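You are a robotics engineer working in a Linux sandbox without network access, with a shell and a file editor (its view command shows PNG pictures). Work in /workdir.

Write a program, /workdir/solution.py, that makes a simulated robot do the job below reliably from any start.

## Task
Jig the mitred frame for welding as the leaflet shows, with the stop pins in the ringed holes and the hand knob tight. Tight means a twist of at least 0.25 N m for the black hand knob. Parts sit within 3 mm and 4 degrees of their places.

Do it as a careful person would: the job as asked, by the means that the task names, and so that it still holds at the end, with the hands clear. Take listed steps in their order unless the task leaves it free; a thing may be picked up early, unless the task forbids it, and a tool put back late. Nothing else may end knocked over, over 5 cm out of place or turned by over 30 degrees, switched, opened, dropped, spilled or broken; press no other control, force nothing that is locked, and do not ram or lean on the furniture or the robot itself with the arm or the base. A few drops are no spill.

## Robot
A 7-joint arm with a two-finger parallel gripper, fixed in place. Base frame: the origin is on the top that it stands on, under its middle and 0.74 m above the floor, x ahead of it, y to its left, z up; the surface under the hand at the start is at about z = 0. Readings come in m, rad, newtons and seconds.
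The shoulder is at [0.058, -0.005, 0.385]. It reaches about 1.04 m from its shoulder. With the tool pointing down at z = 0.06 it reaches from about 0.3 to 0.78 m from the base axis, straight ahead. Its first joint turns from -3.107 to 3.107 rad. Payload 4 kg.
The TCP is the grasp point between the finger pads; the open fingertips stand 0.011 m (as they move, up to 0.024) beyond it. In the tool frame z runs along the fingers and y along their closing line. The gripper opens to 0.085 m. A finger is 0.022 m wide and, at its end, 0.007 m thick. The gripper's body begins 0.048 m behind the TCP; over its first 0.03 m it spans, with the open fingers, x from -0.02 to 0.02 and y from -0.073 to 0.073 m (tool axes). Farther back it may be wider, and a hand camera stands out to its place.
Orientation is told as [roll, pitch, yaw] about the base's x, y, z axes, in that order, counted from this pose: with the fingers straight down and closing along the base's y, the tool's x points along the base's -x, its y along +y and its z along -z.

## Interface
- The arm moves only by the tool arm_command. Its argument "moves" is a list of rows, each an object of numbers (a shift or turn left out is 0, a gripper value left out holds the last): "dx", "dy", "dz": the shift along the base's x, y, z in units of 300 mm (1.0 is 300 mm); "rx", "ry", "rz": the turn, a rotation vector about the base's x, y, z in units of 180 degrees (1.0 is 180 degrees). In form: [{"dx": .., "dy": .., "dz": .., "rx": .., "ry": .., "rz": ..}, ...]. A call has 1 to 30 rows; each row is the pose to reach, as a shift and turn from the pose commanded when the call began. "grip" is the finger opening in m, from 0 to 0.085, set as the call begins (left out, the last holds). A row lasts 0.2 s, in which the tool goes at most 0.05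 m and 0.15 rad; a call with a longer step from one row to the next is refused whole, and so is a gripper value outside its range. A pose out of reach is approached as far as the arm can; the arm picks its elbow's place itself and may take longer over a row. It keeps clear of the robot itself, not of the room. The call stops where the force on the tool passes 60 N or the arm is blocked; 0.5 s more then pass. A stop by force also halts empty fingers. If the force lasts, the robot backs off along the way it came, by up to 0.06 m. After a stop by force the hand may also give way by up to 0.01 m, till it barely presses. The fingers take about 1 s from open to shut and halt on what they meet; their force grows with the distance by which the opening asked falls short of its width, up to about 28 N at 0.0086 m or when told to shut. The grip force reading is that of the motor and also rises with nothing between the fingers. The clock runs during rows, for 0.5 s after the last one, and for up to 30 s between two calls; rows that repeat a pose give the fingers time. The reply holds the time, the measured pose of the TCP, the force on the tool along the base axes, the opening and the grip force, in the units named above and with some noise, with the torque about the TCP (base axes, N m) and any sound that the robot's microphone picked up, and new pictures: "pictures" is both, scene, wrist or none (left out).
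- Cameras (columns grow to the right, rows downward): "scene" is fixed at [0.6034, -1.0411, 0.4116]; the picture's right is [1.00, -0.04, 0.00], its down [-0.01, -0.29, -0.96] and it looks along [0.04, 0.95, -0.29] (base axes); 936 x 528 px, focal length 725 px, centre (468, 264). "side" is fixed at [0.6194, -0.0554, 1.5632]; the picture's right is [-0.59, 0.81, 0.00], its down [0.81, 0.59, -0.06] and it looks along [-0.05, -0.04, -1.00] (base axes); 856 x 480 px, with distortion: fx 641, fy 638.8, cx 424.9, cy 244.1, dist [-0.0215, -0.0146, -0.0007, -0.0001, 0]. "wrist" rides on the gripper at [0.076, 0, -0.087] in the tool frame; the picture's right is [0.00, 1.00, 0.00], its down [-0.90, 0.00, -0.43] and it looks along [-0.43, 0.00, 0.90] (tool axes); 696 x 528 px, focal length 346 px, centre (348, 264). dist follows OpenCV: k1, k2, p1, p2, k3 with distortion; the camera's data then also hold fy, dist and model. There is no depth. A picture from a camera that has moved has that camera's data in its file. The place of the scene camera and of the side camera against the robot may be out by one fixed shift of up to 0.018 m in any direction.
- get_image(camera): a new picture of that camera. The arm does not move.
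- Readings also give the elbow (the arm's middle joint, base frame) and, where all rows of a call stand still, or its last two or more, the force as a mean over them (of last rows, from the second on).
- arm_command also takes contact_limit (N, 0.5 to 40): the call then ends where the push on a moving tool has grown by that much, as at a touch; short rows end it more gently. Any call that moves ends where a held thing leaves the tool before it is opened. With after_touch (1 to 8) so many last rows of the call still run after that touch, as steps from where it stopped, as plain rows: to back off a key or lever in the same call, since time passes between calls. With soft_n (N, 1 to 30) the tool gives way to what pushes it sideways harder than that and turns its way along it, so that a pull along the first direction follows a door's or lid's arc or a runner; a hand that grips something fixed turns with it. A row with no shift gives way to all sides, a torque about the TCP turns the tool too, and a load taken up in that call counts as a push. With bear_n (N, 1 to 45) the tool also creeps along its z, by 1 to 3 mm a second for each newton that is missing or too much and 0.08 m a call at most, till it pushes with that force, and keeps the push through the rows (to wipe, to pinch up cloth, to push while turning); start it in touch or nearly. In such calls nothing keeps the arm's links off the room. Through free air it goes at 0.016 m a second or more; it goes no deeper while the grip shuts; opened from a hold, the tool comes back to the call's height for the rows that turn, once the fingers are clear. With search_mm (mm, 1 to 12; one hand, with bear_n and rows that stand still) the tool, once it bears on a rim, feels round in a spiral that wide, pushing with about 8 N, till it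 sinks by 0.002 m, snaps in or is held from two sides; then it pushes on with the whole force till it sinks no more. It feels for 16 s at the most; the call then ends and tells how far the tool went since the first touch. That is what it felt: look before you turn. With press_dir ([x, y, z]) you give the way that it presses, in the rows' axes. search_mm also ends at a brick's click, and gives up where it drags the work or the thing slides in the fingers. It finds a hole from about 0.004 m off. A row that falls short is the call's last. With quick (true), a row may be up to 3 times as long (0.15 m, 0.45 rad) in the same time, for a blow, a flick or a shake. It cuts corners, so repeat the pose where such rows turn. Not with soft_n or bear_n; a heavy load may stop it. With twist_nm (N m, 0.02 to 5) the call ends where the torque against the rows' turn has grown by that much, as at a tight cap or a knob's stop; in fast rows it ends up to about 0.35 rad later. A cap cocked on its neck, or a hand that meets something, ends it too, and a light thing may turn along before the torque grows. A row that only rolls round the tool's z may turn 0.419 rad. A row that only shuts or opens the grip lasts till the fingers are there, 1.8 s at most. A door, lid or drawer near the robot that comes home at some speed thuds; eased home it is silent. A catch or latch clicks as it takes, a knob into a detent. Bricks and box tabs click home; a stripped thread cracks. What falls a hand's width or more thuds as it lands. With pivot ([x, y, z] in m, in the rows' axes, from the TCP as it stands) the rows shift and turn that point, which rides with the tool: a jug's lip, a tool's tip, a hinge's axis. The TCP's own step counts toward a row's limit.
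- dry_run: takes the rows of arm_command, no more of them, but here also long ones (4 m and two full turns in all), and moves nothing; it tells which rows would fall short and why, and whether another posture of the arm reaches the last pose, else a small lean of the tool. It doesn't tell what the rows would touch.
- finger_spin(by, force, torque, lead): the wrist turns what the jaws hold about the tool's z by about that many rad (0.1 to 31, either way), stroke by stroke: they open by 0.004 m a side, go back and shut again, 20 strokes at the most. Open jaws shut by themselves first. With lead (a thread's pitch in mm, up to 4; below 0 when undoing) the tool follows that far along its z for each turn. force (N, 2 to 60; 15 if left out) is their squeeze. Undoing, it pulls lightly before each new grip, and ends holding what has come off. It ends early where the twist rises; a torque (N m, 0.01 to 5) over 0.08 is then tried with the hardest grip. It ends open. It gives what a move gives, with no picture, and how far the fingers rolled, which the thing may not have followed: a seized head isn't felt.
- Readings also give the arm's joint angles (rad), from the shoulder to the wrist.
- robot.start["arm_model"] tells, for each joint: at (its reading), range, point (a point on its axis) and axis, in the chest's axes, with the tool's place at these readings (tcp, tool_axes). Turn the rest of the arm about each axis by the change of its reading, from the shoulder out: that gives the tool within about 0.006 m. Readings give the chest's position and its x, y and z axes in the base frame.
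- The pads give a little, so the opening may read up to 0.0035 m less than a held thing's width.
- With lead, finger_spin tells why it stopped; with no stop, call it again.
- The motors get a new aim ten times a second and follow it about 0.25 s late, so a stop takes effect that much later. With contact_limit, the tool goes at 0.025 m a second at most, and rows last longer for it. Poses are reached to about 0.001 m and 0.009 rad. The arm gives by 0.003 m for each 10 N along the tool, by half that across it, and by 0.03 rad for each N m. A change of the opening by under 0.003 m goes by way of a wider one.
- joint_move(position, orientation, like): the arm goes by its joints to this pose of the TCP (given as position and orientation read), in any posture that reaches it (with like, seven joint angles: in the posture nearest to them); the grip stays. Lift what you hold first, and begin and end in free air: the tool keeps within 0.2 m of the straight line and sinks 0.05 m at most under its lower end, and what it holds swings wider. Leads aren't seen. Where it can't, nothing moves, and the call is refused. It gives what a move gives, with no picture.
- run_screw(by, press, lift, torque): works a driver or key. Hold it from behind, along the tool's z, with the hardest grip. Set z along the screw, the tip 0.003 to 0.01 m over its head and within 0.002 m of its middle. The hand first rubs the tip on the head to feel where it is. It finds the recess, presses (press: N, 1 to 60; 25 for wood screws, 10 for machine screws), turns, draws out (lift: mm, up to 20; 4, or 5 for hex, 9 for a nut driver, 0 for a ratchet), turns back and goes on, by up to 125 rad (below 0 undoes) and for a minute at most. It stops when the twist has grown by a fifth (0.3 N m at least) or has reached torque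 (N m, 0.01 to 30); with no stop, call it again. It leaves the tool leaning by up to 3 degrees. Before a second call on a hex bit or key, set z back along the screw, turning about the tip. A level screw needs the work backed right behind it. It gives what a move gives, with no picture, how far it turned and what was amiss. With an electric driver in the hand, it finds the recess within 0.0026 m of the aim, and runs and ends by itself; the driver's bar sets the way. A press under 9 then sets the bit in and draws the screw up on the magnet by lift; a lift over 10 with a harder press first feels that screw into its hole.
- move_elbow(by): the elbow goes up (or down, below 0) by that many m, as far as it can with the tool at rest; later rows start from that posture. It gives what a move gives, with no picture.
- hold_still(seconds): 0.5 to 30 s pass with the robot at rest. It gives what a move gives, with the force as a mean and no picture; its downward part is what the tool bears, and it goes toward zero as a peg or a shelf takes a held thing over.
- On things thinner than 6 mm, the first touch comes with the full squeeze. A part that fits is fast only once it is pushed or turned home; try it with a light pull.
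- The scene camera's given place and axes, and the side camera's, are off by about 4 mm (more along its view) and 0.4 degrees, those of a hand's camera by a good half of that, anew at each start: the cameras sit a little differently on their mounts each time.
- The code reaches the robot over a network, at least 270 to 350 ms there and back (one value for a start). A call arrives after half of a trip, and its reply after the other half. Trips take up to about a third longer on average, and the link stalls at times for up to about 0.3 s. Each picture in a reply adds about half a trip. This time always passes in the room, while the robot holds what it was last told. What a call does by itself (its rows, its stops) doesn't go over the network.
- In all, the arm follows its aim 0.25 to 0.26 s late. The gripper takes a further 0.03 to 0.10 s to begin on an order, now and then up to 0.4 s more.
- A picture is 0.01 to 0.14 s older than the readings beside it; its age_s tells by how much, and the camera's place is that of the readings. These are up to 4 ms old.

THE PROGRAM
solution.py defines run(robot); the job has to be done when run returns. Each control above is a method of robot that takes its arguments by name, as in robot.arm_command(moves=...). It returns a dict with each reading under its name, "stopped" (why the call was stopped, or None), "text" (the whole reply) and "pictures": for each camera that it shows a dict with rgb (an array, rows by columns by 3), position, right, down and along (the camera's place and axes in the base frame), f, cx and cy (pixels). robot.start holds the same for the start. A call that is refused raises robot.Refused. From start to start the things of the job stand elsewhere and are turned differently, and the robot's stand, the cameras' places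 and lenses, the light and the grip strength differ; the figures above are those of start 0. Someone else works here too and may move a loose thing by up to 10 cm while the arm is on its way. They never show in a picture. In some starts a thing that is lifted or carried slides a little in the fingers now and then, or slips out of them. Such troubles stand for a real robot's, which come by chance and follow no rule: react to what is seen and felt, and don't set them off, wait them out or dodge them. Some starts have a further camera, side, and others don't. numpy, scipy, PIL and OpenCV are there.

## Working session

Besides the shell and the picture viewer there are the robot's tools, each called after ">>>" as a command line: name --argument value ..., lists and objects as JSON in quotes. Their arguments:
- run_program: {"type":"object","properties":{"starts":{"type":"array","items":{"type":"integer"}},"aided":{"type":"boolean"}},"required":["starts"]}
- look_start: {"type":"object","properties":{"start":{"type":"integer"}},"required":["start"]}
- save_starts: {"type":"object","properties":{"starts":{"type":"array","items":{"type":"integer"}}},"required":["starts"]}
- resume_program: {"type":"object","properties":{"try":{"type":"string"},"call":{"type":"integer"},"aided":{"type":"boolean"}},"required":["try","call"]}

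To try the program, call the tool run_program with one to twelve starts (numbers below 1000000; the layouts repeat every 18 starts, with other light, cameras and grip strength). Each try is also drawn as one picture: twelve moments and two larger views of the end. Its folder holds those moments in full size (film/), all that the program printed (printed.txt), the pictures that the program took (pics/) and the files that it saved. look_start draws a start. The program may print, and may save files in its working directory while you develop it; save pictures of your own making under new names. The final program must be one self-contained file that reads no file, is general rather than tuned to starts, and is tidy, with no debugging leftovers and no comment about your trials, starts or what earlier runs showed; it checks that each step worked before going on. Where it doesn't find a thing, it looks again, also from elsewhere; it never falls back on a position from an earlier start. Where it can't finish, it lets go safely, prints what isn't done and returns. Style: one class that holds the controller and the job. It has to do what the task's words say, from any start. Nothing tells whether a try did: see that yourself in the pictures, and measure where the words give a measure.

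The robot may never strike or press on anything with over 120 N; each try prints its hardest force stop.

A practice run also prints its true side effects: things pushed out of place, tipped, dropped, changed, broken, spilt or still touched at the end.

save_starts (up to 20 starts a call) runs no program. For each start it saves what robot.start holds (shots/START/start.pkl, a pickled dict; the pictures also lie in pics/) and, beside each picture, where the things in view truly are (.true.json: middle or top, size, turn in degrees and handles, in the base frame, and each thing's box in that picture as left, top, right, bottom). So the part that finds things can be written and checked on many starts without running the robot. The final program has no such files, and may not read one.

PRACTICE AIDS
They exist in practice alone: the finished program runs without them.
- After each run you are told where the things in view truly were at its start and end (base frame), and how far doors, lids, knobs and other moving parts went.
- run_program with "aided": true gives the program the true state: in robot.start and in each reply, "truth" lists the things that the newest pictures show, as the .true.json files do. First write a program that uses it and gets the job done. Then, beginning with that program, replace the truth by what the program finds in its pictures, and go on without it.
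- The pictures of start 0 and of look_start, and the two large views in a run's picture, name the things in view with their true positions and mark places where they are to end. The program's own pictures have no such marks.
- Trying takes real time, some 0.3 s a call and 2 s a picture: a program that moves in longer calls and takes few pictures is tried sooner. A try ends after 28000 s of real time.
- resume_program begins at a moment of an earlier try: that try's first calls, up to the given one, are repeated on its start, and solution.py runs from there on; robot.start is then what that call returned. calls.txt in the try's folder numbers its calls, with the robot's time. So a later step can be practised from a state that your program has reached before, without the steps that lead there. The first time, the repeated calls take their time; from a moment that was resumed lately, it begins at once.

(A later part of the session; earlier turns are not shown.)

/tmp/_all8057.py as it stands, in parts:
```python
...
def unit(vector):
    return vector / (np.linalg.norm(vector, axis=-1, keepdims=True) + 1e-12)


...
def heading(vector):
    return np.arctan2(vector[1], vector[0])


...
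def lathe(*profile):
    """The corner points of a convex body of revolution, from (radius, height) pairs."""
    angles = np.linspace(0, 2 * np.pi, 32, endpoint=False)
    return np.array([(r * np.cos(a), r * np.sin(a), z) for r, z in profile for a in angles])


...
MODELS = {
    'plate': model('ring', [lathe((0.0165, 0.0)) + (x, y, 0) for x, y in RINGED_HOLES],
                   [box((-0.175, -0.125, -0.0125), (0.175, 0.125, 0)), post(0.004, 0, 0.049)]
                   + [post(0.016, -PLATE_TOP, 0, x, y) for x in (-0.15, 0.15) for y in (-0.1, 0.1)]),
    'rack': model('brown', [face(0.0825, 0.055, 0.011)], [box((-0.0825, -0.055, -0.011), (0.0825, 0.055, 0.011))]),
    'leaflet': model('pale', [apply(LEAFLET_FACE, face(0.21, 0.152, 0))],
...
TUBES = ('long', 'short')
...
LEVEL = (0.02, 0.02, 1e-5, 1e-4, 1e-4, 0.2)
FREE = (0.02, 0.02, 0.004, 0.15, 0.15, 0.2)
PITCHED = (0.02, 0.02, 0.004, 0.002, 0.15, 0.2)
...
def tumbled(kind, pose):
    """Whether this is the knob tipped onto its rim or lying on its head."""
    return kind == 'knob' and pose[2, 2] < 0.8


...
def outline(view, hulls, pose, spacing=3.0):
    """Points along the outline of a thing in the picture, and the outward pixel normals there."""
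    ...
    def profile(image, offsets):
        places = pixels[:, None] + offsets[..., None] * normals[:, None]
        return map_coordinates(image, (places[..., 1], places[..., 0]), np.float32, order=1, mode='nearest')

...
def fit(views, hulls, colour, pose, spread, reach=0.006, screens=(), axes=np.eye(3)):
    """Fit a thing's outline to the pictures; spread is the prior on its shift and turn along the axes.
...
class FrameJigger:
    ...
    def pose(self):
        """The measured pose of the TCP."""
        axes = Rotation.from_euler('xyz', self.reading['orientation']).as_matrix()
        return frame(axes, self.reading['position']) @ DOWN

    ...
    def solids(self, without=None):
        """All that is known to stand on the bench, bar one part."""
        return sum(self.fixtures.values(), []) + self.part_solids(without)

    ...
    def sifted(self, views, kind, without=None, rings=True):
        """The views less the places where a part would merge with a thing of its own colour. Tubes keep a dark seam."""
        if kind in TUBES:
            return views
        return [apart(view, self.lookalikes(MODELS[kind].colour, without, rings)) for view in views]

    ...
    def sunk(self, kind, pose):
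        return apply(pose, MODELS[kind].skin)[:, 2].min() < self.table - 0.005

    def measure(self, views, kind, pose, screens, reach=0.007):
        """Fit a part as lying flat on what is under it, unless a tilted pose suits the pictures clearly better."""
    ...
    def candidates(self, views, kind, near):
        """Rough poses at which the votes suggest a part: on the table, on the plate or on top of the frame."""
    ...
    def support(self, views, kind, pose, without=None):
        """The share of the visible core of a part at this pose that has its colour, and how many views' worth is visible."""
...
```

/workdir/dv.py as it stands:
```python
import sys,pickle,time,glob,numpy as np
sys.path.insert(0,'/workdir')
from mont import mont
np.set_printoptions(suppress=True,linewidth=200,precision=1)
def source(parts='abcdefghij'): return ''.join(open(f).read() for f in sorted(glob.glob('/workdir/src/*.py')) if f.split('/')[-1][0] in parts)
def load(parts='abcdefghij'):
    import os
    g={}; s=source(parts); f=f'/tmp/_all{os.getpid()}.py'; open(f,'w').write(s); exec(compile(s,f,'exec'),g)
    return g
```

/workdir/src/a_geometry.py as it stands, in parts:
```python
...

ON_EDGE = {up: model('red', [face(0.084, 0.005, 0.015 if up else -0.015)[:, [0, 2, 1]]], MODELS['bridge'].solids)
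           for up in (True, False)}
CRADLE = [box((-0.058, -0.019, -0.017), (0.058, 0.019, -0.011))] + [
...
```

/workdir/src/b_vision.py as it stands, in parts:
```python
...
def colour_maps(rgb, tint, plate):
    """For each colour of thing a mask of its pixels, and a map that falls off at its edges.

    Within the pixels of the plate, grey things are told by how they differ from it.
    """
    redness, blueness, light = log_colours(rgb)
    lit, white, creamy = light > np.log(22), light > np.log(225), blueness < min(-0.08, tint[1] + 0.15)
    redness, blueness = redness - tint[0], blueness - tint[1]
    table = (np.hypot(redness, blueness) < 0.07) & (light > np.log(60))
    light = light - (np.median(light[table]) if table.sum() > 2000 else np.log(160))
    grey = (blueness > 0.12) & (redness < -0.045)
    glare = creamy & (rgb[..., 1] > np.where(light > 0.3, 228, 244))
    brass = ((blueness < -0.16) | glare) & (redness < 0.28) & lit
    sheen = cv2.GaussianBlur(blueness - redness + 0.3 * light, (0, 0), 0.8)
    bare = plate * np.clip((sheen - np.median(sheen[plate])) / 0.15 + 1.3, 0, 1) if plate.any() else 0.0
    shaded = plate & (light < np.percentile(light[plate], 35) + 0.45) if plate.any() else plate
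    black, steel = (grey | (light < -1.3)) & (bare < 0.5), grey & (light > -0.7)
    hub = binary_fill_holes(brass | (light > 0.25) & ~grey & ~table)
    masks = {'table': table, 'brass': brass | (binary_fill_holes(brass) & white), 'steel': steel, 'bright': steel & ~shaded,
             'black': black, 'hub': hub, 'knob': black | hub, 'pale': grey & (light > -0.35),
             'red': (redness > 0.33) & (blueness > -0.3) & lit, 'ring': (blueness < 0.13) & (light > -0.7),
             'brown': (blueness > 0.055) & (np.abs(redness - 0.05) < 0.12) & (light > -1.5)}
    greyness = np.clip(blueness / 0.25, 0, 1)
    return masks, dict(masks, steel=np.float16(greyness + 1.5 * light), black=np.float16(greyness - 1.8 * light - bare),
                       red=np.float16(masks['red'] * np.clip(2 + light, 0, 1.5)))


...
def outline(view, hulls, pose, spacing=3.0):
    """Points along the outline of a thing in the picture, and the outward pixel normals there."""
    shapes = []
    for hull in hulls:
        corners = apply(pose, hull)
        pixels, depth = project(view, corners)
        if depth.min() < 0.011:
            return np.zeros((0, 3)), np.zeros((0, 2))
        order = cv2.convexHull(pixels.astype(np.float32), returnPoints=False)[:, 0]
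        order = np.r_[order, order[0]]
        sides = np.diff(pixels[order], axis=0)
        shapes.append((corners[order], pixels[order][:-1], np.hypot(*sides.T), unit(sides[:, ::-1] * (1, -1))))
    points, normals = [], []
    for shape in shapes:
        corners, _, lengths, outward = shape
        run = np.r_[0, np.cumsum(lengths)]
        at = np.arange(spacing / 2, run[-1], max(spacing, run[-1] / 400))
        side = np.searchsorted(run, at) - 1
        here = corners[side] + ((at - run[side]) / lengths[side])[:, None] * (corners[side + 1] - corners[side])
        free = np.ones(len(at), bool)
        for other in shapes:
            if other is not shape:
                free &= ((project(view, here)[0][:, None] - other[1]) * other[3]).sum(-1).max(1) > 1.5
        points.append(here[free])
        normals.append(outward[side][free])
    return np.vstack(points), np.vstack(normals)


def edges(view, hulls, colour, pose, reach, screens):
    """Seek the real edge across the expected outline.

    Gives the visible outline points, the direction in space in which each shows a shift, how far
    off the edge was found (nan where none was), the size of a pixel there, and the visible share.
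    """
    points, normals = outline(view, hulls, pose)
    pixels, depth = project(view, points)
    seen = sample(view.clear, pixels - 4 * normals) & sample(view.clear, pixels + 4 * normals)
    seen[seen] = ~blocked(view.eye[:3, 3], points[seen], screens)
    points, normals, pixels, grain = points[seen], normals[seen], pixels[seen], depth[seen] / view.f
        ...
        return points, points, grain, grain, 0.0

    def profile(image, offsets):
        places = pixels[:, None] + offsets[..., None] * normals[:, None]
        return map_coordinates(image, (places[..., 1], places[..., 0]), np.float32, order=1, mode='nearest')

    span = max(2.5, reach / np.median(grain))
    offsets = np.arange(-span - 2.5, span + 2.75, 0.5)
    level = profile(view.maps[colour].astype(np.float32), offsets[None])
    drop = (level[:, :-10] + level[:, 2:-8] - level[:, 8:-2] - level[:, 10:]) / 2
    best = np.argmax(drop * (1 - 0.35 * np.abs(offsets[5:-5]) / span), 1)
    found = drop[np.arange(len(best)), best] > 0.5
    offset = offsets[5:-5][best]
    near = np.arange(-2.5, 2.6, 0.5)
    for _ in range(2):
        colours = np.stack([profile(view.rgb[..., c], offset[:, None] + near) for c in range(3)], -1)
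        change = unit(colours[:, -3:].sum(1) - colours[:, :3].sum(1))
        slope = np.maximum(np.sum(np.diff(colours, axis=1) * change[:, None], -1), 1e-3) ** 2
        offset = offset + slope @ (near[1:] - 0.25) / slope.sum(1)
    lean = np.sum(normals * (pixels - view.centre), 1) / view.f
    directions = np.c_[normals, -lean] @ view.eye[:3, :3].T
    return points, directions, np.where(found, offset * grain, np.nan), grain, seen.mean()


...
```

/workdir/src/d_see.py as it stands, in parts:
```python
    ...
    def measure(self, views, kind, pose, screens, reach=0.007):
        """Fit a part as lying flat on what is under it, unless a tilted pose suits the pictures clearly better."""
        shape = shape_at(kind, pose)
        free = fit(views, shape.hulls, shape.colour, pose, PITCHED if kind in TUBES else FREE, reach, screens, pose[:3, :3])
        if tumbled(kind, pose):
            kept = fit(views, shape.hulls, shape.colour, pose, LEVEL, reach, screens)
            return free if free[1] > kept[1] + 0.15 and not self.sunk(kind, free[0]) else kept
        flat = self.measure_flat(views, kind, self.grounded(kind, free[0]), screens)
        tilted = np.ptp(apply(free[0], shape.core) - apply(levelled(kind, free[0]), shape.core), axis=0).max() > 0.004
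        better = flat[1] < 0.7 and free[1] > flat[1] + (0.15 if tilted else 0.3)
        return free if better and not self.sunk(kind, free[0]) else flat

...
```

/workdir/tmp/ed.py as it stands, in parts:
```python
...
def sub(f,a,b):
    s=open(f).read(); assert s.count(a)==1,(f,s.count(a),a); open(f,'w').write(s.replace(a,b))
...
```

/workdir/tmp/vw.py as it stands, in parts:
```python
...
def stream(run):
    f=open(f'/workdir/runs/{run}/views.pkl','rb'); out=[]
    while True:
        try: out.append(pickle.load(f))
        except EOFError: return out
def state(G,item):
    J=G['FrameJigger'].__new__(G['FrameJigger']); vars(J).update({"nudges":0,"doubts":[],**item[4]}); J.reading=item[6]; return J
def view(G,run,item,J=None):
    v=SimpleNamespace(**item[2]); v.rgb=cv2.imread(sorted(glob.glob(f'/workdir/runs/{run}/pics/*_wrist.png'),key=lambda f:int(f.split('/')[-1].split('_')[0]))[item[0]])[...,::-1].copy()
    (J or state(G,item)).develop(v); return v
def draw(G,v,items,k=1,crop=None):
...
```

```bash
cd /workdir; cat hooks.py x_drop.py; cat tmp/ed.py; cat tmp/show.sh; cat tmp/t9.py
```

```text
# ======== development hooks (not part of the final program)
import pickle as _pk, time as _tm, copy as _cp, traceback as _tb
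np.set_printoptions(suppress=True, linewidth=250, precision=1)
_f = open('dev.txt', 'w', buffering=1)
_S = SimpleNamespace(n=0, calls=0, truth=[], t0=_tm.time())
def _say(J, *a): print(f"[{J.reading['time_s']:6.1f} c{_S.calls} v{_S.n}]", *a, file=_f)
def _mm(v): return '(' + ','.join(f'{x * 1000:.1f}' for x in v) + ')'
def _vs(J, kind, pose):
    T = [t for t in _S.truth if kind in t['name'].split()]
    if not T: return ''
    t = min(T, key=lambda t: np.linalg.norm(t['centre'] - pose[:3, 3]))
    return (f"err{_mm((pose[:3, 3] - t['centre']) @ (pose[:3, :3] if kind in TUBES else np.eye(3)))} tilt {np.degrees(np.arccos(np.clip(pose[2, 2], -1, 1))):.0f}/{t['tilt']}"
            + (f" dyaw {(np.degrees(heading(pose[:3, 0])) - t['yaw'] + 90) % 180 - 90:.1f}" if kind in ('long', 'short', 'bridge') else ''))
class _Robot:
    def __init__(s, r): s._r, s.start, s.Refused = r, r.start, r.Refused
    def __getattr__(s, n):
        def g(**kw):
            _S.calls += 1
            r = getattr(s._r, n)(**kw)
            if r.get('pictures') and 'truth' in r: _S.truth = r['truth']
            if n == 'dry_run' and 'would fall short' in r: print('      dry:', r['would fall short'][:170], file=_f)
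            elif n != 'dry_run' and (r['stopped'] or any(k.startswith('out of') for k in r)):
                print(f'      c{_S.calls} {n}', {k: v for k, v in kw.items() if k != 'moves'}, str(r['stopped'] or [r[k] for k in r if k.startswith('out of')])[:90], 'F', r['contact_force'], 'w', r['width'], file=_f)
            return r
        return g
def _hook(name, after, before=None):
    f = getattr(FrameJigger, name)
    def g(J, *a, **k):
        b = before(J, *a, **k) if before else None
        r = f(J, *a, **k)
        after(J, r, b, *a, **k)
        return r
    setattr(FrameJigger, name, g)
def _view(J, v, b):
    _S.n += 1
    st = {k: x for k, x in vars(J).items() if k not in ('robot', 'reading')}
    with open('views.pkl', 'ab') as f:
        _pk.dump((_S.n, _S.calls, {k: getattr(v, k) for k in ('hand', 'f', 'centre', 'opening')}, cv2.imencode('.png', v.rgb)[1] if False else None, st, _S.truth,
                  {k: x for k, x in J.reading.items() if k not in ('pictures', 'truth', 'text')}), f)
_hook('take_view', _view)
_hook('survey', lambda J, r, b: _say(J, 'survey', len(J.parts), 'plate', _mm(J.plate[:3, 3]), f'{np.degrees(heading(J.plate[:3, 0])):.2f}', 'mount', J.mount[:3, 3] * 1000, list(J.fixtures), [(p.kind, round(float(p.share), 2)) for p in J.parts if p.share < 0.6], 'lacks', [k for k in PARTS if J.lacking(k)]))
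_hook('inspect', lambda J, r, b, p: _say(J, 'inspect', p.kind, _mm(p.pose[:3, 3]), 'NOT FOUND' if r[0] is None else f'moved{_mm((r[0].pose - p.pose)[:3, 3])} q{r[0].share:.2f} {"SIDE " * r[0].on_side}' + _vs(J, p.kind, r[0].pose), 'known', len(J.parts)))
_hook('plan', lambda J, r, b, p, g: _say(J, ' plan', p.kind, 'None' if r is None else f'lean{np.degrees(np.arccos(-r.tool[2, 2].clip(-1, 1))):.0f} roll{np.degrees(polar(r.tool)[5]):.0f} grip{_mm((inverse(r.start) @ r.tool)[:3, 3])} open{r.opening * 1000:.0f} slide{np.linalg.norm(r.slide) * 1000:.0f} goal{_mm(apply(inverse(J.plate), r.goal[:3, 3]))}', _vs(J, p.kind, p.pose)))
_hook('pick', lambda J, r, b, *a, **k: r is not None and _say(J, ' picked w', J.reading['width'], 'T', J.reading['ft_torque']))
_hook('see_held', lambda J, r, b: _say(J, ' held', _S.held, 'kept' if np.allclose(b, J.hold) else 'UPDATED', _vs(J, J.held.kind, J.pose @ J.hold)), lambda J: J.hold.copy())
_hook('let_go', lambda J, r, b: _say(J, ' let go', _mm(apply(inverse(J.plate), b.pose[:3, 3]))), lambda J: J.held)
_hook('check', lambda J, r, b, p: _say(J, ' check', p.kind, 'OK' if p.slot is not None else 'BAD', _mm((inverse(b) @ p.pose)[:3, 3]), f'q{p.share:.2f}', _vs(J, p.kind, p.pose)), lambda J, p: p.pose.copy())
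_hook('noted', lambda J, r, b, p, pose, q, off, s: (0 < q < 0.55 or p.kind in TUBES and len(J.open_slots('short')) + len(J.open_slots('bridge')) == 1) and _say(J, ' verify', p.kind, f'q{q:.2f} off{_mm(off)} s{s[0]:.2f}', _vs(J, p.kind, pose)))
_hook('noted2', lambda J, r, b, p, q: setattr(_S, 'held', 'none' if p is None else f'saw{_mm(difference(shift(z=0.012), p)[[0, 2]])} {np.degrees(difference(shift(z=0.012), p)[4]):.1f}deg q{q - 0.1:.2f}'))
_hook('noted3', lambda J, r, b, m: m < 0.7 and _say(J, ' mitres', m.round(2)))
_hook('roll_over', lambda J, r, b, p, v: _say(J, ' rolled', r))
_hook('lay_out', lambda J, r, b: _say(J, 'laid out'))
_hook('verify', lambda J, r, b: _say(J, 'verified', [len(J.open_slots(k)) for k in PARTS]))
_hook('search', lambda J, r, b: _say(J, 'searched; lacks', [k for k in PARTS if J.lacking(k)]))
_hook('unwind', lambda J, r, b, p: _say(J, ' unwound', b), lambda J, p: J.reading['joint angles'])
class _Abort(Exception): pass
_LIMIT = SimpleNamespace(troubles=6, time=1750, seen=0, scans=3)
def _guard(J):
    if _LIMIT.seen > _LIMIT.troubles or J.scans >= _LIMIT.scans or J.reading['time_s'] > _LIMIT.time: raise _Abort('dev abort')
    with open('steps.pkl', 'ab') as f:
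        _pk.dump((_S.calls, J.reading['time_s'], {k: x for k, x in vars(J).items() if k not in ('robot', 'reading')}), f)
_hook('recover', lambda J, r, b: None, _guard)
_hook('shove', lambda J, r, b, p, v: _say(J, ' shoved', p.kind, _mm((p.pose - b)[:3, 3]), 'lean', polar(J.pose)[3:] * 57.3), lambda J, p, v: p.pose.copy())
_hook('tighten', lambda J, r, b, p: _say(J, ' tightened', _mm(apply(inverse(J.plate), p.pose[:3, 3])), J.reading['stopped']))
_init = Trouble.__init__
def _trouble(self, *a):
    _LIMIT.seen += 1; _init(self, *a); print('   TROUBLE', *a, f'c{_S.calls}', file=_f)
Trouble.__init__ = _trouble
_run = run
def run(robot):
    try: _run(_Robot(robot))
    except Exception:
        print(_tb.format_exc(), file=_f); print('EXC', _tb.format_exc().splitlines()[-1])
    print('real', round(_tm.time() - _S.t0), 'cpu', round(_tm.process_time()), 'calls', _S.calls, 'views', _S.n, file=_f)
_DROP = {'long': 2, 'short': 1, 'bridge': 1, 'knob': 1}
_sweep0, _put0 = FrameJigger.sweep, FrameJigger.put
def _put1(J, goal, way_in):
    kind = J.held.kind
    if way_in is not SET_DOWN and _DROP.get(kind):
        _DROP[kind] -= 1; _LIMIT.time += 100; _LIMIT.troubles += 1
        rng = np.random.default_rng(int(J.reading['time_s'] * 1000))
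        stops = J.route(shift(z=way_in[0][1]) @ goal @ inverse(J.hold), J.moving_points())
        poses = sum([leg(a, b, 0.034, True) for a, b in zip(stops, stops[1:]) if np.abs(a - b).max() > 1e-4], [])
        k = int(len(poses) * rng.uniform(0.3, 0.85))
        for i in range(0, k, 25): J.follow(poses[i:min(i + 25, k)])
        _say(J, 'FORCED DROP', kind, _mm(apply(inverse(J.plate), (J.pose @ J.hold)[:3, 3])))
        J.follow([shift(z=0.01 * i) @ pose for i, pose in enumerate(poses[k:k + 3])], grip=0.06)
    return _put0(J, goal, way_in)
FrameJigger.put = _put1
A,B,C,D,E_,F,G=[f'/workdir/src/{x}.py' for x in 'a_geometry b_vision c_class d_see e_move f_look g_job'.split()]
H='/workdir/hooks.py'
def sub(f,a,b):
    s=open(f).read(); assert s.count(a)==1,(f,s.count(a),a); open(f,'w').write(s.replace(a,b))
def method(f,name,new):
    """Replace a whole method or function."""
    import re
    s=open(f).read(); m=re.search(r'^( *)def '+name+r'\(',s,re.M); assert m,(f,name)
    ind=m.group(1); rest=s[m.end():]; e=re.search(r'\n\n+(?= {0,%d}\S)'%len(ind),rest)
    end=m.end()+(e.start()+1 if e else len(rest))
    if not new.strip(): end=m.end()+(e.end() if e else len(rest))
    open(f,'w').write(s[:m.start()]+(new.strip('\n')+'\n' if new.strip() else '')+s[end:])
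#!/bin/bash
# usage: show.sh run [from-time]
grep -v "the force on the tool changed\|move_elbow" runs/$1/dev.txt | sed 's/; the commanded pos.* F/ F/; s/ (1 is at the shoulder)//; s/another posture of the arm reaches the last pose/other posture/' | uniq | cut -c1-190
from vw import *
import time
G=dv.load(); globals().update(G)
cv2.setNumThreads(1)
ims=[]; CACHE={}
for a in sys.argv[1:]:
    r,ns=a.split(':'); S=CACHE.setdefault(r,None) or stream(r); CACHE[r]=S
    ns=list(range(int(ns.split('-')[0]),int(ns.split('-')[1])+1)) if '-' in ns else list(map(int,ns.split(',')))
    k=ns[-1]-1 if ns[0]>1 else 14
    J=state(G,S[k]); V=[view(G,r,S[i-1],J) for i in ns]; J.parts=[p for p in J.parts if p.kind!='knob']; J.held=None
    t=[t for i in ns for t in S[i-1][5] if 'knob' in t['name']][-1]; L=[]
    m0=FrameJigger.measure
    def m(J,views,kind,pose,*a):
        o=m0(J,views,kind,pose,*a)
        if kind=='knob': L.append((o[1],J.support(V,kind,o[0]),o[0]))
        return o
    FrameJigger.measure=m
    t0=time.time(); J.seek(V,np.array(t['centre'][:2])+0.03 if len(V)<5 else None); FrameJigger.measure=m0
    k=[p for p in J.parts if p.kind=='knob']
    f=lambda p:f"tilt{np.degrees(np.arccos(p[2,2].clip(-1,1))):.0f} dir{np.degrees(heading(p[:3,2])):.0f} err{((p[:3,3]-t['centre'])*1000).round(1)}"
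    o=[]; seen=set()
    for q,s,p in sorted(L,key=lambda l:-l[0]*l[1][0]):
        if round(p[2,2]*2) not in seen: seen.add(round(p[2,2]*2)); o.append(f't{np.degrees(np.arccos(p[2,2].clip(-1,1))):.0f} q{q:.2f} s{s[0]:.2f}')
    print(a[4:],'true',t['tilt'],t['centre'][2],'->',k and f(k[0].pose)+f' m{k[0].share:.2f}',len(L),f'{time.time()-t0:.0f}s |',' | '.join(o))
    ims+=[draw(G,v,[(MODELS['knob'].hulls,p.pose,(0,0,255)) for p in k],3,(np.array(t['centre']),38,38))[:228,:228] for v in V[-2:]]
ims=[cv2.copyMakeBorder(i,0,228-i.shape[0],0,228-i.shape[1],0) for i in ims]
while len(ims)%6: ims.append(0*ims[0])
cv2.imwrite('o.png',np.vstack([np.hstack(ims[i:i+6]) for i in range(0,len(ims),6)]))
```

```bash
cd /workdir/tmp; cat t26.py; cat vw.py; timeout 500 python3 t9.py 021_start56:19,20 021_start56:21-28
```

```text
from vw import *
G=dv.load(); globals().update(G)
np.set_printoptions(suppress=True,precision=2,linewidth=200)
r='021_start56'; S=stream(r); J=state(G,S[19]); J.parts=[p for p in J.parts if p.kind!='knob']; J.held=None
V=[view(G,r,S[k-1],J) for k in (19,20)]
P=shift(0.472,-0.0815,0.0618)@turn(Z*np.radians(40))@turn(Y*np.pi/2)@spins(12)[1]
P,q,s=J.measure(J.sifted(V,'knob'),'knob',P,J.solids()); print(P,q,s,J.support(V,'knob',P))
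ims=[]
for v in V:
    print(J.support([v],'knob',P))
    row=[draw(G,v,[(MODELS['knob'].hulls,P,(0,0,255))],4,(P[:3,3],38,38))]
    for m in ('black','hub'):
        im=np.uint8(np.repeat(v.masks[m][...,None]*200,3,2))
        row.append(draw(G,SimpleNamespace(**{**vars(v),'rgb':im}),[(MODELS['knob'].hulls if m=='black' else [lathe((0.0075, -0.012), (0.0075, -0.007))],P,(0,0,255))],4,(P[:3,3],38,38)))
    ims.append(np.hstack(row))
cv2.imwrite('o.png',np.vstack(ims))
import sys,pickle,glob,cv2,numpy as np
sys.path.insert(0,'/workdir')
import dv
from types import SimpleNamespace
def stream(run):
    f=open(f'/workdir/runs/{run}/views.pkl','rb'); out=[]
    while True:
        try: out.append(pickle.load(f))
        except EOFError: return out
def state(G,item):
    J=G['FrameJigger'].__new__(G['FrameJigger']); vars(J).update({"nudges":0,"doubts":[],**item[4]}); J.reading=item[6]; return J
def view(G,run,item,J=None):
    v=SimpleNamespace(**item[2]); v.rgb=cv2.imread(sorted(glob.glob(f'/workdir/runs/{run}/pics/*_wrist.png'),key=lambda f:int(f.split('/')[-1].split('_')[0]))[item[0]])[...,::-1].copy()
    (J or state(G,item)).develop(v); return v
def draw(G,v,items,k=1,crop=None):
    im=cv2.resize(v.rgb[...,::-1].copy(),None,fx=k,fy=k,interpolation=cv2.INTER_CUBIC)
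    im=(255*(im/255.)**0.7).astype(np.uint8)
    for hulls,pose,c in items:
        for u in G['project'](v,G['outline'](v,hulls,pose,3./k)[0])[0]:
            u=np.rint((u+0.5)*k-0.5).astype(int)
            if 0<=u[0]<im.shape[1] and 0<=u[1]<im.shape[0]: im[u[1],u[0]]=c
    if crop is not None:
        c,w,h=crop; x,y=(np.clip(G['project'](v,c)[0],(w,h),(696-w,528-h))*k).astype(int); im=im[max(y-h*k,0):y+h*k,max(x-w*k,0):x+w*k]
    return im
def recal(G,r):
    """Plate and mount as the reading-based calibration gives them."""
    S=stream(r); J=state(G,S[14]); V=[view(G,r,it,J) for it in S[:14]]
    for v,it in zip(V,S): v.hand=state(G,it).pose; v.eye=v.hand@J.mount
    J.calibrate(V); J.calibrate(V); return J.plate,J.mount,J.table,J.fixtures['plate']
def both(G,r,it,cal=None):
    J=state(G,it)
    if cal: J.plate,J.mount,J.table,J.fixtures['plate']=cal
    v=view(G,r,it,J); v.hand=J.pose; v.eye=v.hand@J.mount
    return J,v
def true_pose(G,it,kind,pose):
    t=min([t for t in it[5] if kind in t['name']],key=lambda t:np.linalg.norm(t['centre']-pose[:3,3]))
    return t

import functools
@functools.lru_cache(None)
def stream_n(run): return stream(run)
start56:19,20 true 87 0.062 -> [] 57 6s | t55 q0.70 s0.85 | t90 q0.87 s0.67 | t0 q0.58 s0.91 | t180 q0.59 s0.24
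start56:21-28 true 87 0.062 -> tilt90 dir39 err[-1.1  0.5 -0.2] m0.54 90 27s | t55 q0.83 s0.93 | t90 q0.78 s0.98 | t0 q0.61 s0.88 | t180 q0.47 s0.27
```

```bash
cd /workdir/tmp; python3 t26.py
```

```text
[[-0.32 -0.56  0.76  0.47]
 [ 0.38  0.66  0.65 -0.08]
 [-0.87  0.5   0.    0.06]
 [ 0.    0.    0.    1.  ]] 0.481649094679147 1.6 (np.float64(0.90324449594438), 1.9976851851851851)
(np.float64(0.6470588235294118), 0.9976851851851852)
(np.float64(0.8726851851851852), 1.0)
```

View /workdir/tmp/o.png

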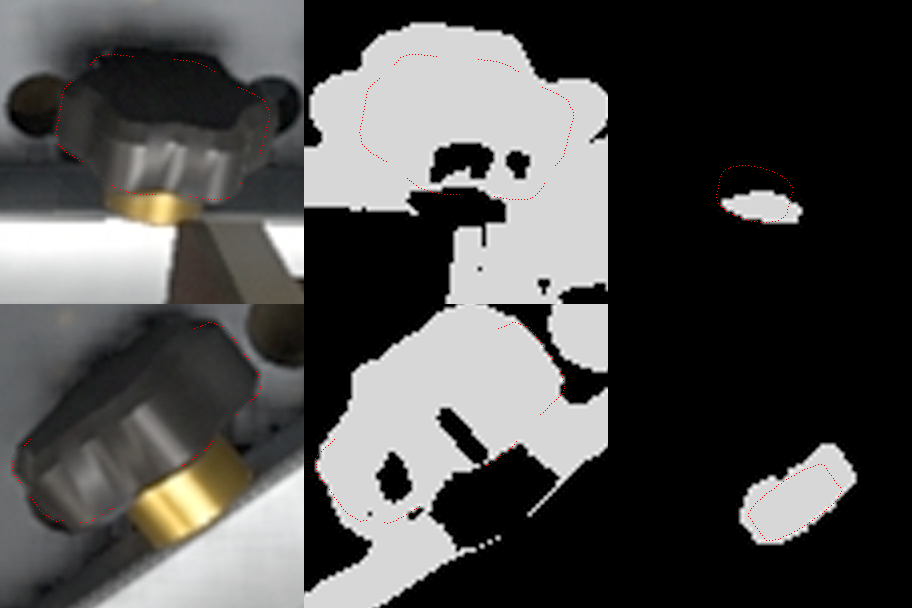

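```bash
cd /workdir/tmp; cat > e1.py <<'EOF'
from ed import *
sub(B,"""    masks = {'table': table,""","""    glossy = cv2.morphologyEx(np.uint8(black), cv2.MORPH_CLOSE, np.ones((7, 7))) > 0
    masks = {'table': table,""")
sub(B,"""'black': black, 'hub': hub,""","""'black': glossy & ~brass, 'hub': hub,""")
EOF
python3 e1.py; timeout 500 python3 t9.py 021_start56:19,20 021_start56:21-28; cat t19.py; ls ../runs/*/views.pkl
```

```text
start56:19,20 true 87 0.062 -> tilt55 dir37 err[-2.6 -0.7 -3.7] m0.57 57 6s | t55 q0.70 s0.87 | t90 q0.87 s0.67 | t0 q0.58 s0.92 | t180 q0.59 s0.24
start56:21-28 true 87 0.062 -> tilt90 dir39 err[-1.1  0.5 -0.2] m0.54 90 30s | t90 q0.76 s0.93 | t55 q0.83 s0.85 | t0 q0.61 s0.82 | t180 q0.47 s0.27
# replay inspections: python3 t19.py kind run...
from vw import *
import re,time
G=dv.load(); globals().update(G)
np.set_printoptions(suppress=True,precision=1,linewidth=200)
for r in sys.argv[2:]:
    S=stream(r)
    for line in open(f'/workdir/runs/{r}/dev.txt'):
        m=re.search(r'v(\d+)\] inspect ('+sys.argv[1]+r') \(([^)]*)\) ',line)
        if not m: continue
        n=int(m[1]); kind=m[2]; J=state(G,S[n-1])
        for p in J.parts: p.on_side=False; p.put_off=False
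        part=min([p for p in J.parts if p.kind==kind],key=lambda p:np.linalg.norm(p.pose[:3,3]*1000-eval(m[3])))
        V=[view(G,r,S[k-1],J) for k in (n-1,n)]; it=iter(V)
        J.look_at=lambda *a,**k: next(it)
        t0=time.time(); f,_=J.inspect(part)
        if f is None: print(r,n,kind,'NOT FOUND'); continue
        t=true_pose(G,S[n-1],kind,f.pose)
        print(r,n,kind,f'q{f.share:.2f}','SIDE' if f.on_side else '','err',(f.pose[:3,3]-t['centre'])@f.pose[:3,:3]*1000,f'tilt {np.degrees(np.arccos(f.pose[2,2].clip(-1,1))):.0f}/',t['tilt'],f'{time.time()-t0:.1f}s')
../runs/011_start19/views.pkl
../runs/011_start21/views.pkl
../runs/011_start22/views.pkl
../runs/011_start28/views.pkl
../runs/012_start21/views.pkl
../runs/012_start22/views.pkl
../runs/013_start21/views.pkl
../runs/013_start22/views.pkl
../runs/014_start18/views.pkl
../runs/014_start23/views.pkl
../runs/015_start36/views.pkl
../runs/015_start42/views.pkl
../runs/016_start36/views.pkl
../runs/016_start38/views.pkl
../runs/017_start38/views.pkl
../runs/017_start42/views.pkl
../runs/018_start54/views.pkl
../runs/018_start59/views.pkl
../runs/019_start77/views.pkl
../runs/019_start81/views.pkl
../runs/020_start37/views.pkl
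../runs/020_start56/views.pkl
../runs/021_start56/views.pkl
```

```bash
cd /workdir/tmp; cat > t27.py <<'EOF'
from vw import *
G=dv.load(); globals().update(G)
np.set_printoptions(suppress=True,precision=2,linewidth=200)
r='021_start56'; S=stream(r); J=state(G,S[19]); J.parts=[p for p in J.parts if p.kind!='knob']; J.held=None
V=[view(G,r,S[k-1],J) for k in (19,20)]
t=[t for t in S[19][5] if 'knob' in t['name']][0]; print(t)
L=[]
for st in J.candidates(V,'knob',np.array([0.47,-0.08])):
    P,q,s=J.measure(J.sifted(V,'knob'),'knob',st,J.solids())
    L.append((q*J.support(V,'knob',P)[0],q,s,P,st))
ims=[]
for m,q,s,P,st in sorted(L,key=lambda l:-l[1])[:6]:
    print(f'{m:.2f} q{q:.2f} seen{s:.2f}',(P[:3,3]-t['centre'])*1000,np.degrees(np.arccos(P[2,2])),np.degrees(heading(P[:3,2])),'start',np.degrees(np.arccos(st[2,2])),np.degrees(heading(st[:3,2])),st[2,3],[J.support([v],'knob',P) for v in V])
    ims.append(np.vstack([draw(G,v,[(MODELS['knob'].hulls,P,(0,0,255)),([lathe((0.0075, -0.012), (0.0075, -0.007))],P,(0,255,0))],3,(np.array(t['centre']),40,40)) for v in V]))
cv2.imwrite('o.png',np.hstack(ims))
EOF
python3 t27.py
```

```text
{'name': 'black hand knob', 'centre': [0.473, -0.082, 0.062], 'size': [0.041, 0.043, 0.028], 'yaw': 135.0, 'tilt': 87, 'foot_top_z': [0.034, 0.09]}
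0.05 q0.71 seen1.04 [  5.1   -6.2  -11.12] 88.2996534692014 152.9452782824504 start 90.0 149.99999999999997 0.061823056339702 [(np.float64(0.13513513513513514), 0.8275462962962963), (np.float64(0.13513513513513514), 0.8611111111111112)]
0.08 q0.59 seen1.36 [ 4.78  7.3  -3.68] 54.999999154457996 -116.79929863368078 start 54.99999999999999 -120.00000000000001 0.05832305633970201 [(np.float64(0.13513513513513514), 1.0), (np.float64(0.9826388888888888), 1.0)]
0.54 q0.57 seen1.30 [-0.05 -0.65 -3.68] 55.00000116088669 60.94239604383631 start 54.99999999999999 59.99999999999999 0.05832305633970201 [(np.float64(0.9702026221692491), 0.9710648148148148), (np.float64(0.9444444444444444), 1.0)]
0.07 q0.56 seen1.61 [ 8.1   7.9  -3.68] 54.99999978670725 -140.37918280103526 start 54.99999999999999 -150.00000000000003 0.05832305633970201 [(np.float64(0.13513513513513514), 1.0), (np.float64(0.45454545454545453), 1.0)]
0.09 q0.55 seen1.30 [-0.94  3.71 -3.68] 54.99999954562798 -61.213732203324106 start 55.00000000000001 -60.00000000000005 0.058323056339702 [(np.float64(0.15873015873015872), 0.9004629629629629), (np.float64(0.7857988165680473), 0.9780092592592593)]
0.04 q0.55 seen1.02 [-3.35  3.74 -3.38] 88.65669921042192 -59.21372590955764 start 90.0 -60.00000000000005 0.061823056339702004 [(np.float64(0.13513513513513514), 0.8136574074074074), (np.float64(0.16129032258064516), 0.9467592592592593)]
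```

View /workdir/tmp/o.png

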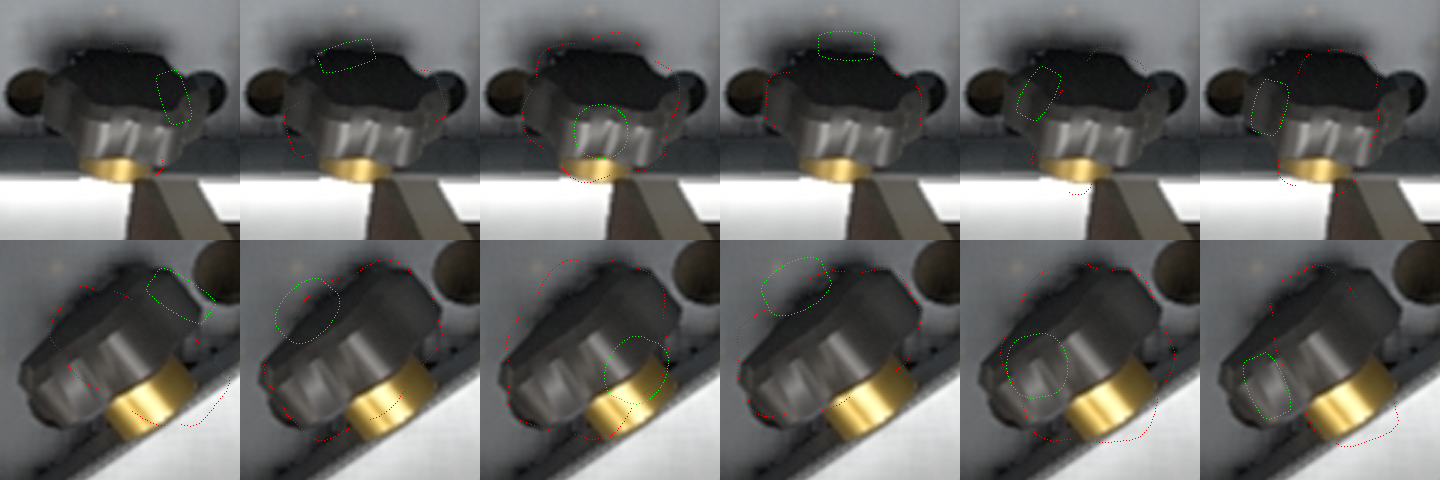

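```bash
cd /workdir/tmp; cp -r ../src src_v5; grep -n "outline(" ../src/*.py *.py | head -20; grep -h "inspect knob" ../runs/*/dev.txt | wc -l; grep "inspect knob" ../runs/*/dev.txt | cut -c1-200
```

```text
../src/b_vision.py:142:def outline(view, hulls, pose, spacing=3.0):
../src/b_vision.py:176:    points, normals = outline(view, hulls, pose)
38
../runs/013_start21/dev.txt:[1033.9 c586 v97] inspect knob (185.1,470.0,14.7) moved(0.2,1.1,0.0) q0.56 err(-0.7,0.1,0.7) tilt 0/0 known 12
../runs/013_start22/dev.txt:[ 936.4 c531 v91] inspect knob (122.3,363.9,14.3) moved(0.1,0.8,-0.0) q0.57 err(0.4,-0.3,0.3) tilt 0/0 known 12
../runs/017_start38/dev.txt:[ 281.3 c125 v33] inspect knob (374.4,-138.5,14.3) moved(-0.2,0.0,0.0) q0.57 err(-0.8,0.6,0.3) tilt 0/0 known 12
../runs/017_start38/dev.txt:[ 319.1 c148 v36] inspect knob (366.9,-285.5,14.0) NOT FOUND known 11
../runs/017_start42/dev.txt:[ 302.0 c130 v33] inspect knob (302.6,-45.6,14.1) moved(-0.3,-0.7,0.0) q0.50 err(-0.7,-1.3,0.1) tilt 0/0 known 12
../runs/017_start42/dev.txt:[ 346.6 c152 v36] inspect knob (368.9,-288.3,14.0) NOT FOUND known 11
../runs/018_start54/dev.txt:[1053.9 c590 v94] inspect knob (248.6,71.7,13.9) moved(-0.3,-2.0,0.0) q0.46 err(0.3,-0.3,-0.1) tilt 0/0 known 12
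../runs/018_start54/dev.txt:[1113.5 c622 v97] inspect knob (361.3,-240.5,13.8) moved(-1.3,0.2,0.1) q0.57 err(0.0,-0.4,-0.1) tilt 0/0 known 12
../runs/018_start54/dev.txt:[1149.2 c646 v100] inspect knob (339.2,-240.5,93.6) moved(116.7,38.1,-79.7) q0.51 err(-3.0,-4.4,-2.1) tilt 0/54 known 12
../runs/018_start54/dev.txt:[1160.0 c652 v102] inspect knob (456.0,-202.4,13.9) moved(1.5,2.3,-0.0) q0.49 err(-1.5,-2.2,-2.1) tilt 0/54 known 12
../runs/018_start54/dev.txt:[1264.0 c683 v105] inspect knob (456.1,3.2,98.1) NOT FOUND known 11
../runs/018_start54/dev.txt:[1385.7 c731 v125] inspect knob (519.8,-14.8,58.2) NOT FOUND known 11
../runs/018_start54/dev.txt:[1454.5 c757 v135] inspect knob (519.9,-14.7,58.2) moved(1.0,-0.3,-0.0) q0.38 err(0.9,-0.0,0.2) tilt 55/55 known 12
../runs/018_start54/dev.txt:[1493.4 c768 v138] inspect knob (520.9,-15.0,58.2) NOT FOUND known 11
../runs/018_start54/dev.txt:[1574.8 c798 v150] inspect knob (519.4,-15.2,58.2) NOT FOUND known 11
../runs/018_start54/dev.txt:[1701.5 c847 v170] inspect knob (519.7,-15.1,58.2) NOT FOUND known 11
../runs/018_start54/dev.txt:[1824.9 c896 v190] inspect knob (519.8,-15.1,58.2) NOT FOUND known 11
../runs/018_start54/dev.txt:[1887.5 c922 v200] inspect knob (520.0,-15.1,58.2) moved(0.5,0.1,0.0) q0.36 err(0.5,0.0,0.2) tilt 55/55 known 12
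../runs/018_start54/dev.txt:[1955.0 c953 v203] inspect knob (559.4,-239.1,21.8) NOT FOUND known 11
../runs/018_start54/dev.txt:[2018.7 c983 v215] inspect knob (564.1,-247.9,13.9) NOT FOUND known 11
../runs/018_start54/dev.txt:[2071.8 c1008 v225] inspect knob (565.6,-249.4,13.9) NOT FOUND known 11
../runs/018_start54/dev.txt:[2134.2 c1037 v237] inspect knob (563.9,-248.5,13.9) NOT FOUND known 11
../runs/018_start54/dev.txt:[2187.1 c1062 v247] inspect knob (565.1,-249.5,13.9) NOT FOUND known 11
../runs/018_start54/dev.txt:[2249.4 c1091 v259] inspect knob (563.4,-247.3,13.9) NOT FOUND known 11
../runs/018_start54/dev.txt:[2302.5 c1116 v269] inspect knob (564.4,-248.7,13.9) NOT FOUND known 11
../runs/019_start81/dev.txt:[ 129.0 c43 v16] inspect knob (179.7,69.8,14.3) moved(-1.1,-0.3,-0.0) q0.93 err(-0.4,-0.5,0.3) tilt 0/0 known 12
../runs/019_start81/dev.txt:[1026.3 c555 v87] inspect knob (300.5,-269.6,14.8) moved(-0.5,-0.5,-0.6) q0.93 err(-0.0,-0.0,0.3) tilt 0/0 known 12
../runs/019_start81/dev.txt:[1067.0 c581 v90] inspect knob (399.3,-49.5,141.8) moved(-41.7,-122.6,-127.5) q0.84 err(-0.3,-1.1,0.3) tilt 180/180 known 12
../runs/019_start81/dev.txt:[1078.3 c587 v92] inspect knob (357.7,-172.1,14.3) moved(-0.1,0.7,0.0) q0.80 err(-0.5,-0.4,0.3) tilt 180/180 known 12
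../runs/019_start81/dev.txt:[1127.6 c613 v95] inspect knob (450.0,-270.1,20.8) moved(-6.1,11.8,-4.5) q0.94 err(-1.1,0.7,0.3) tilt 55/54 known 12
../runs/019_start81/dev.txt:[1180.5 c644 v98] inspect knob (549.4,-270.6,13.7) moved(0.5,-0.1,0.6) q0.97 err(-0.1,0.3,0.3) tilt 0/0 known 12
../runs/020_start37/dev.txt:[1365.9 c771 v133] inspect knob (388.5,-142.9,14.7) moved(0.2,-0.6,-0.0) q0.92 err(0.7,-0.5,0.7) tilt 0/0 known 12
../runs/020_start37/dev.txt:[1405.7 c796 v136] inspect knob (455.1,4.7,141.2) NOT FOUND known 11
../runs/020_start37/dev.txt:[1468.7 c821 v146] inspect knob (453.7,-43.8,58.7) moved(-0.2,-0.7,-0.0) q0.65 err(-1.5,-0.4,0.7) tilt 55/55 known 12
../runs/020_start37/dev.txt:[1521.2 c849 v149] inspect knob (560.9,-241.8,14.1) moved(-47.5,87.9,0.6) q0.98 err(-47.6,88.1,0.7) tilt 180/0 known 12
../runs/020_start37/dev.txt:[1539.3 c855 v151] inspect knob (513.4,-153.9,14.7) moved(48.2,-87.9,-0.0) q0.76 err(0.7,0.3,0.7) tilt 0/0 known 12
../runs/021_start56/dev.txt:[1085.7 c593 v17] inspect knob (374.8,-138.8,14.3) moved(0.0,-0.1,-0.0) q0.92 err(-0.2,0.2,0.3) tilt 0/0 known 12
../runs/021_start56/dev.txt:[1119.8 c613 v20] inspect knob (456.0,2.6,143.3) NOT FOUND known 11
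```

```bash
cd /workdir/tmp; export OMP_NUM_THREADS=1; nproc; sed -i "s/n=int(m\[1\]); kind=m\[2\]/n=int(m[1]); kind=m[2]/" t19.py
(python3 t19.py knob 018_start54 > k0a.txt 2>&1 &  python3 t19.py knob 019_start81 020_start37 021_start56 > k0b.txt 2>&1; wait); cat k0a.txt k0b.txt
```

```text
1
018_start54 94 knob q0.89  err [ 0.1  0.5 -0.1] tilt 0/ 0 6.0s
018_start54 97 knob q0.93  err [ 0.1 -0.  -0.1] tilt 0/ 0 3.0s
018_start54 100 knob q0.84  err [-0.6  0.1 -1. ] tilt 55/ 54 2.9s
018_start54 102 knob q0.94  err [-0.7  0.5 -1.4] tilt 55/ 54 3.1s
018_start54 105 knob q0.81  err [-0.5  0.6 -1.2] tilt 55/ 55 3.2s
018_start54 125 knob q0.70  err [ 1.   1.1 -1.7] tilt 53/ 55 5.9s
018_start54 135 knob q0.81  err [ 1.   0.8 -1.7] tilt 53/ 55 5.6s
018_start54 138 knob q0.82  err [-0.5  0.6 -1.2] tilt 55/ 55 5.3s
018_start54 150 knob q0.77  err [-0.5  0.1 -0.9] tilt 55/ 55 6.1s
018_start54 170 knob q0.74  err [-0.2  0.  -0.7] tilt 54/ 55 6.0s
018_start54 190 knob q0.73  err [-0.5  0.3 -1. ] tilt 55/ 55 5.9s
018_start54 200 knob q0.72  err [ 1.1  1.1 -2.1] tilt 54/ 55 5.7s
018_start54 203 knob q0.88  err [-0.7  0.6 -1.5] tilt 55/ 55 3.0s
018_start54 215 knob q0.90  err [-0.8  0.5 -1.5] tilt 55/ 55 3.1s
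018_start54 225 knob q0.89  err [-0.8  0.4 -1.4] tilt 55/ 55 2.8s
018_start54 237 knob q0.89  err [-0.6  0.6 -1.3] tilt 55/ 55 3.0s
018_start54 247 knob q0.89  err [-0.7  0.5 -1.5] tilt 55/ 55 3.0s
018_start54 259 knob q0.89  err [-0.7  0.4 -1.3] tilt 55/ 55 2.9s
018_start54 269 knob q0.89  err [-0.7  0.5 -1.3] tilt 55/ 55 3.0s
019_start81 16 knob q0.93  err [-0.6 -0.2  0.3] tilt 0/ 0 5.5s
019_start81 87 knob q0.93  err [-0.1  0.   0.3] tilt 0/ 0 5.9s
019_start81 90 knob q0.84  err [-0.2  1.4 -0.3] tilt 180/ 180 3.0s
019_start81 92 knob q0.97  err [ 0.2  0.3 -3.6] tilt 179/ 180 3.2s
019_start81 95 knob q0.96  err [-1.1 -0.  -0.8] tilt 55/ 54 6.0s
019_start81 98 knob q0.97  err [0.2 0.2 0.3] tilt 0/ 0 3.2s
020_start37 133 knob q0.92  err [ 0.3 -0.8  0.7] tilt 0/ 0 3.1s
020_start37 136 knob NOT FOUND
020_start37 146 knob q0.67  err [-1.5  0.1 -0.7] tilt 55/ 55 5.8s
020_start37 149 knob q0.82  err [-0.1  0.4  0.7] tilt 0/ 0 3.5s
020_start37 151 knob q0.87  err [-0.2 -0.2 -1.7] tilt 3/ 0 3.7s
021_start56 17 knob q0.92  err [0.  0.3 0.3] tilt 0/ 0 3.2s
021_start56 20 knob q0.56  err [ 1.8 -0.  -4.1] tilt 55/ 87 5.4s
```

```bash
cd /workdir/tmp; export OMP_NUM_THREADS=1; cat > e1.py <<'EOF'
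from ed import *
sub(B,'''    """Points along the outline of a thing in the picture, and the outward pixel normals there."""''','''    """Points along the outline of a thing in the picture, the outward pixel normals there, and the hulls they lie on."""''')
sub(B,"return np.zeros((0, 3)), np.zeros((0, 2))","return np.zeros((0, 3)), np.zeros((0, 2)), np.zeros(0, int)")
sub(B,"return np.vstack(points), np.vstack(normals)","return np.vstack(points), np.vstack(normals), np.repeat(range(len(hulls)), list(map(len, points)))")
sub(B,'''    """Seek the real edge across the expected outline.
''','''    """Seek the real edge across the expected outline, with one colour for all hulls or one for each.
''')
sub(B,"points, normals = outline(view, hulls, pose)","points, normals, pieces = outline(view, hulls, pose)")
sub(B,"""    level = profile(view.maps[colour].astype(np.float32), offsets[None])
""","""    colours = np.broadcast_to(colour, len(hulls))[pieces[seen], None]
    level = sum(profile(view.maps[name].astype(np.float32), offsets[None]) * (colours == name) for name in np.unique(colours))
""")
sub(B,"""        colours = np.stack([profile(view.rgb[..., c], offset[:, None] + near) for c in range(3)], -1)
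        change = unit(colours[:, -3:].sum(1) - colours[:, :3].sum(1))
        slope = np.maximum(np.sum(np.diff(colours, axis=1) * change[:, None], -1), 1e-3) ** 2""","""        rgb = np.stack([profile(view.rgb[..., c], offset[:, None] + near) for c in range(3)], -1)
        change = unit(rgb[:, -3:].sum(1) - rgb[:, :3].sum(1))
        slope = np.maximum(np.sum(np.diff(rgb, axis=1) * change[:, None], -1), 1e-3) ** 2""")
sub(D,"""        free = fit(views, shape.hulls, shape.colour, pose, PITCHED if kind in TUBES else FREE, reach, screens, pose[:3, :3])
        if tumbled(kind, pose):
            kept = fit(views, shape.hulls, shape.colour, pose, LEVEL, reach, screens)
            return free if free[1] > kept[1] + 0.15 and not self.sunk(kind, free[0]) else kept
""","""        if tumbled(kind, pose):
            free, kept = (fit(views, shape.hulls + [HUB], ('black', 'black', 'hub'), pose, spread, reach, screens)
                          for spread in (FREE, LEVEL))
            return free if free[1] > kept[1] + 0.15 and not self.sunk(kind, free[0]) else kept
        free = fit(views, shape.hulls, shape.colour, pose, PITCHED if kind in TUBES else FREE, reach, screens, pose[:3, :3])
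""")
sub(A,"""
ON_EDGE = {""","""HUB = lathe((0.01, -0.014), (0.01, 0))
ON_EDGE = {""")
EOF
python3 e1.py; python3 t27.py;  python3 t19.py knob 021_start56 019_start81 020_start37
```

```text
{'name': 'black hand knob', 'centre': [0.473, -0.082, 0.062], 'size': [0.041, 0.043, 0.028], 'yaw': 135.0, 'tilt': 87, 'foot_top_z': [0.034, 0.09]}
0.53 q0.55 seen1.29 [-2.49 -0.69 -3.68] 54.99999880278885 36.40762599864268 start 54.99999999999999 29.999999999999996 0.05832305633970201 [(np.float64(0.9753231492361927), 0.9849537037037037), (np.float64(0.9618055555555556), 1.0)]
0.47 q0.50 seen1.23 [ 0.05 -1.15 -3.68] 55.00000167523379 61.625551075869154 start 54.99999999999999 59.99999999999999 0.05832305633970201 [(np.float64(0.966626936829559), 0.9710648148148148), (np.float64(0.9363425925925926), 1.0)]
0.09 q0.49 seen1.37 [-4.51  3.76 -5.68] 179.99999852122068 54.19678144998021 start 180.0 -90.0 0.056323056339702006 [(np.float64(0.16666666666666666), 0.36342592592592593), (np.float64(0.3108108108108108), 0.3090277777777778)]
0.31 q0.47 seen1.12 [ 0.51 -4.1  -3.68] 55.000000319130876 77.69891707980739 start 54.99999999999999 90.0 0.05832305633970201 [(np.float64(0.9419924337957125), 0.9178240740740741), (np.float64(0.6666666666666666), 1.0)]
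0.41 q0.47 seen1.21 [ 2.1   1.98 -5.68] 0.0 119.91050634187268 start 0.0 0.0 0.056323056339702006 [(np.float64(0.9607097591888466), 0.9131944444444444), (np.float64(0.8236658932714617), 0.9976851851851852)]
0.10 q0.47 seen1.34 [-4.48  2.85 -5.68] 180.0 -30.309085013831403 start 180.0 -90.0 0.056323056339702006 [(np.float64(0.19718309859154928), 0.3090277777777778), (np.float64(0.33783783783783783), 0.30092592592592593)]
021_start56 17 knob q0.92  err [0.  0.3 0.3] tilt 0/ 0 2.9s
021_start56 20 knob q0.64  err [ 1.4  0.1 -1.8] tilt 81/ 87 4.9s
019_start81 16 knob q0.93  err [-0.6 -0.2  0.3] tilt 0/ 0 4.9s
019_start81 87 knob q0.93  err [-0.1  0.   0.3] tilt 0/ 0 5.5s
019_start81 90 knob q0.91  err [-0.2  1.  -0.3] tilt 180/ 180 2.8s
019_start81 92 knob q0.82  err [-0.4  0.5 -0.3] tilt 180/ 180 2.9s
019_start81 95 knob q0.90  err [-1.  -0.1 -0.7] tilt 55/ 54 5.3s
019_start81 98 knob q0.97  err [0.2 0.2 0.3] tilt 0/ 0 3.0s
020_start37 133 knob q0.92  err [ 0.3 -0.8  0.7] tilt 0/ 0 2.9s
020_start37 136 knob NOT FOUND
020_start37 146 knob q0.62  err [-1.1  0.4 -0.4] tilt 55/ 55 5.5s
020_start37 149 knob q0.82  err [-0.1  0.4  0.7] tilt 0/ 0 3.3s
020_start37 151 knob q0.89  err [-0.2 -0.2 -1.6] tilt 3/ 0 3.8s
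```

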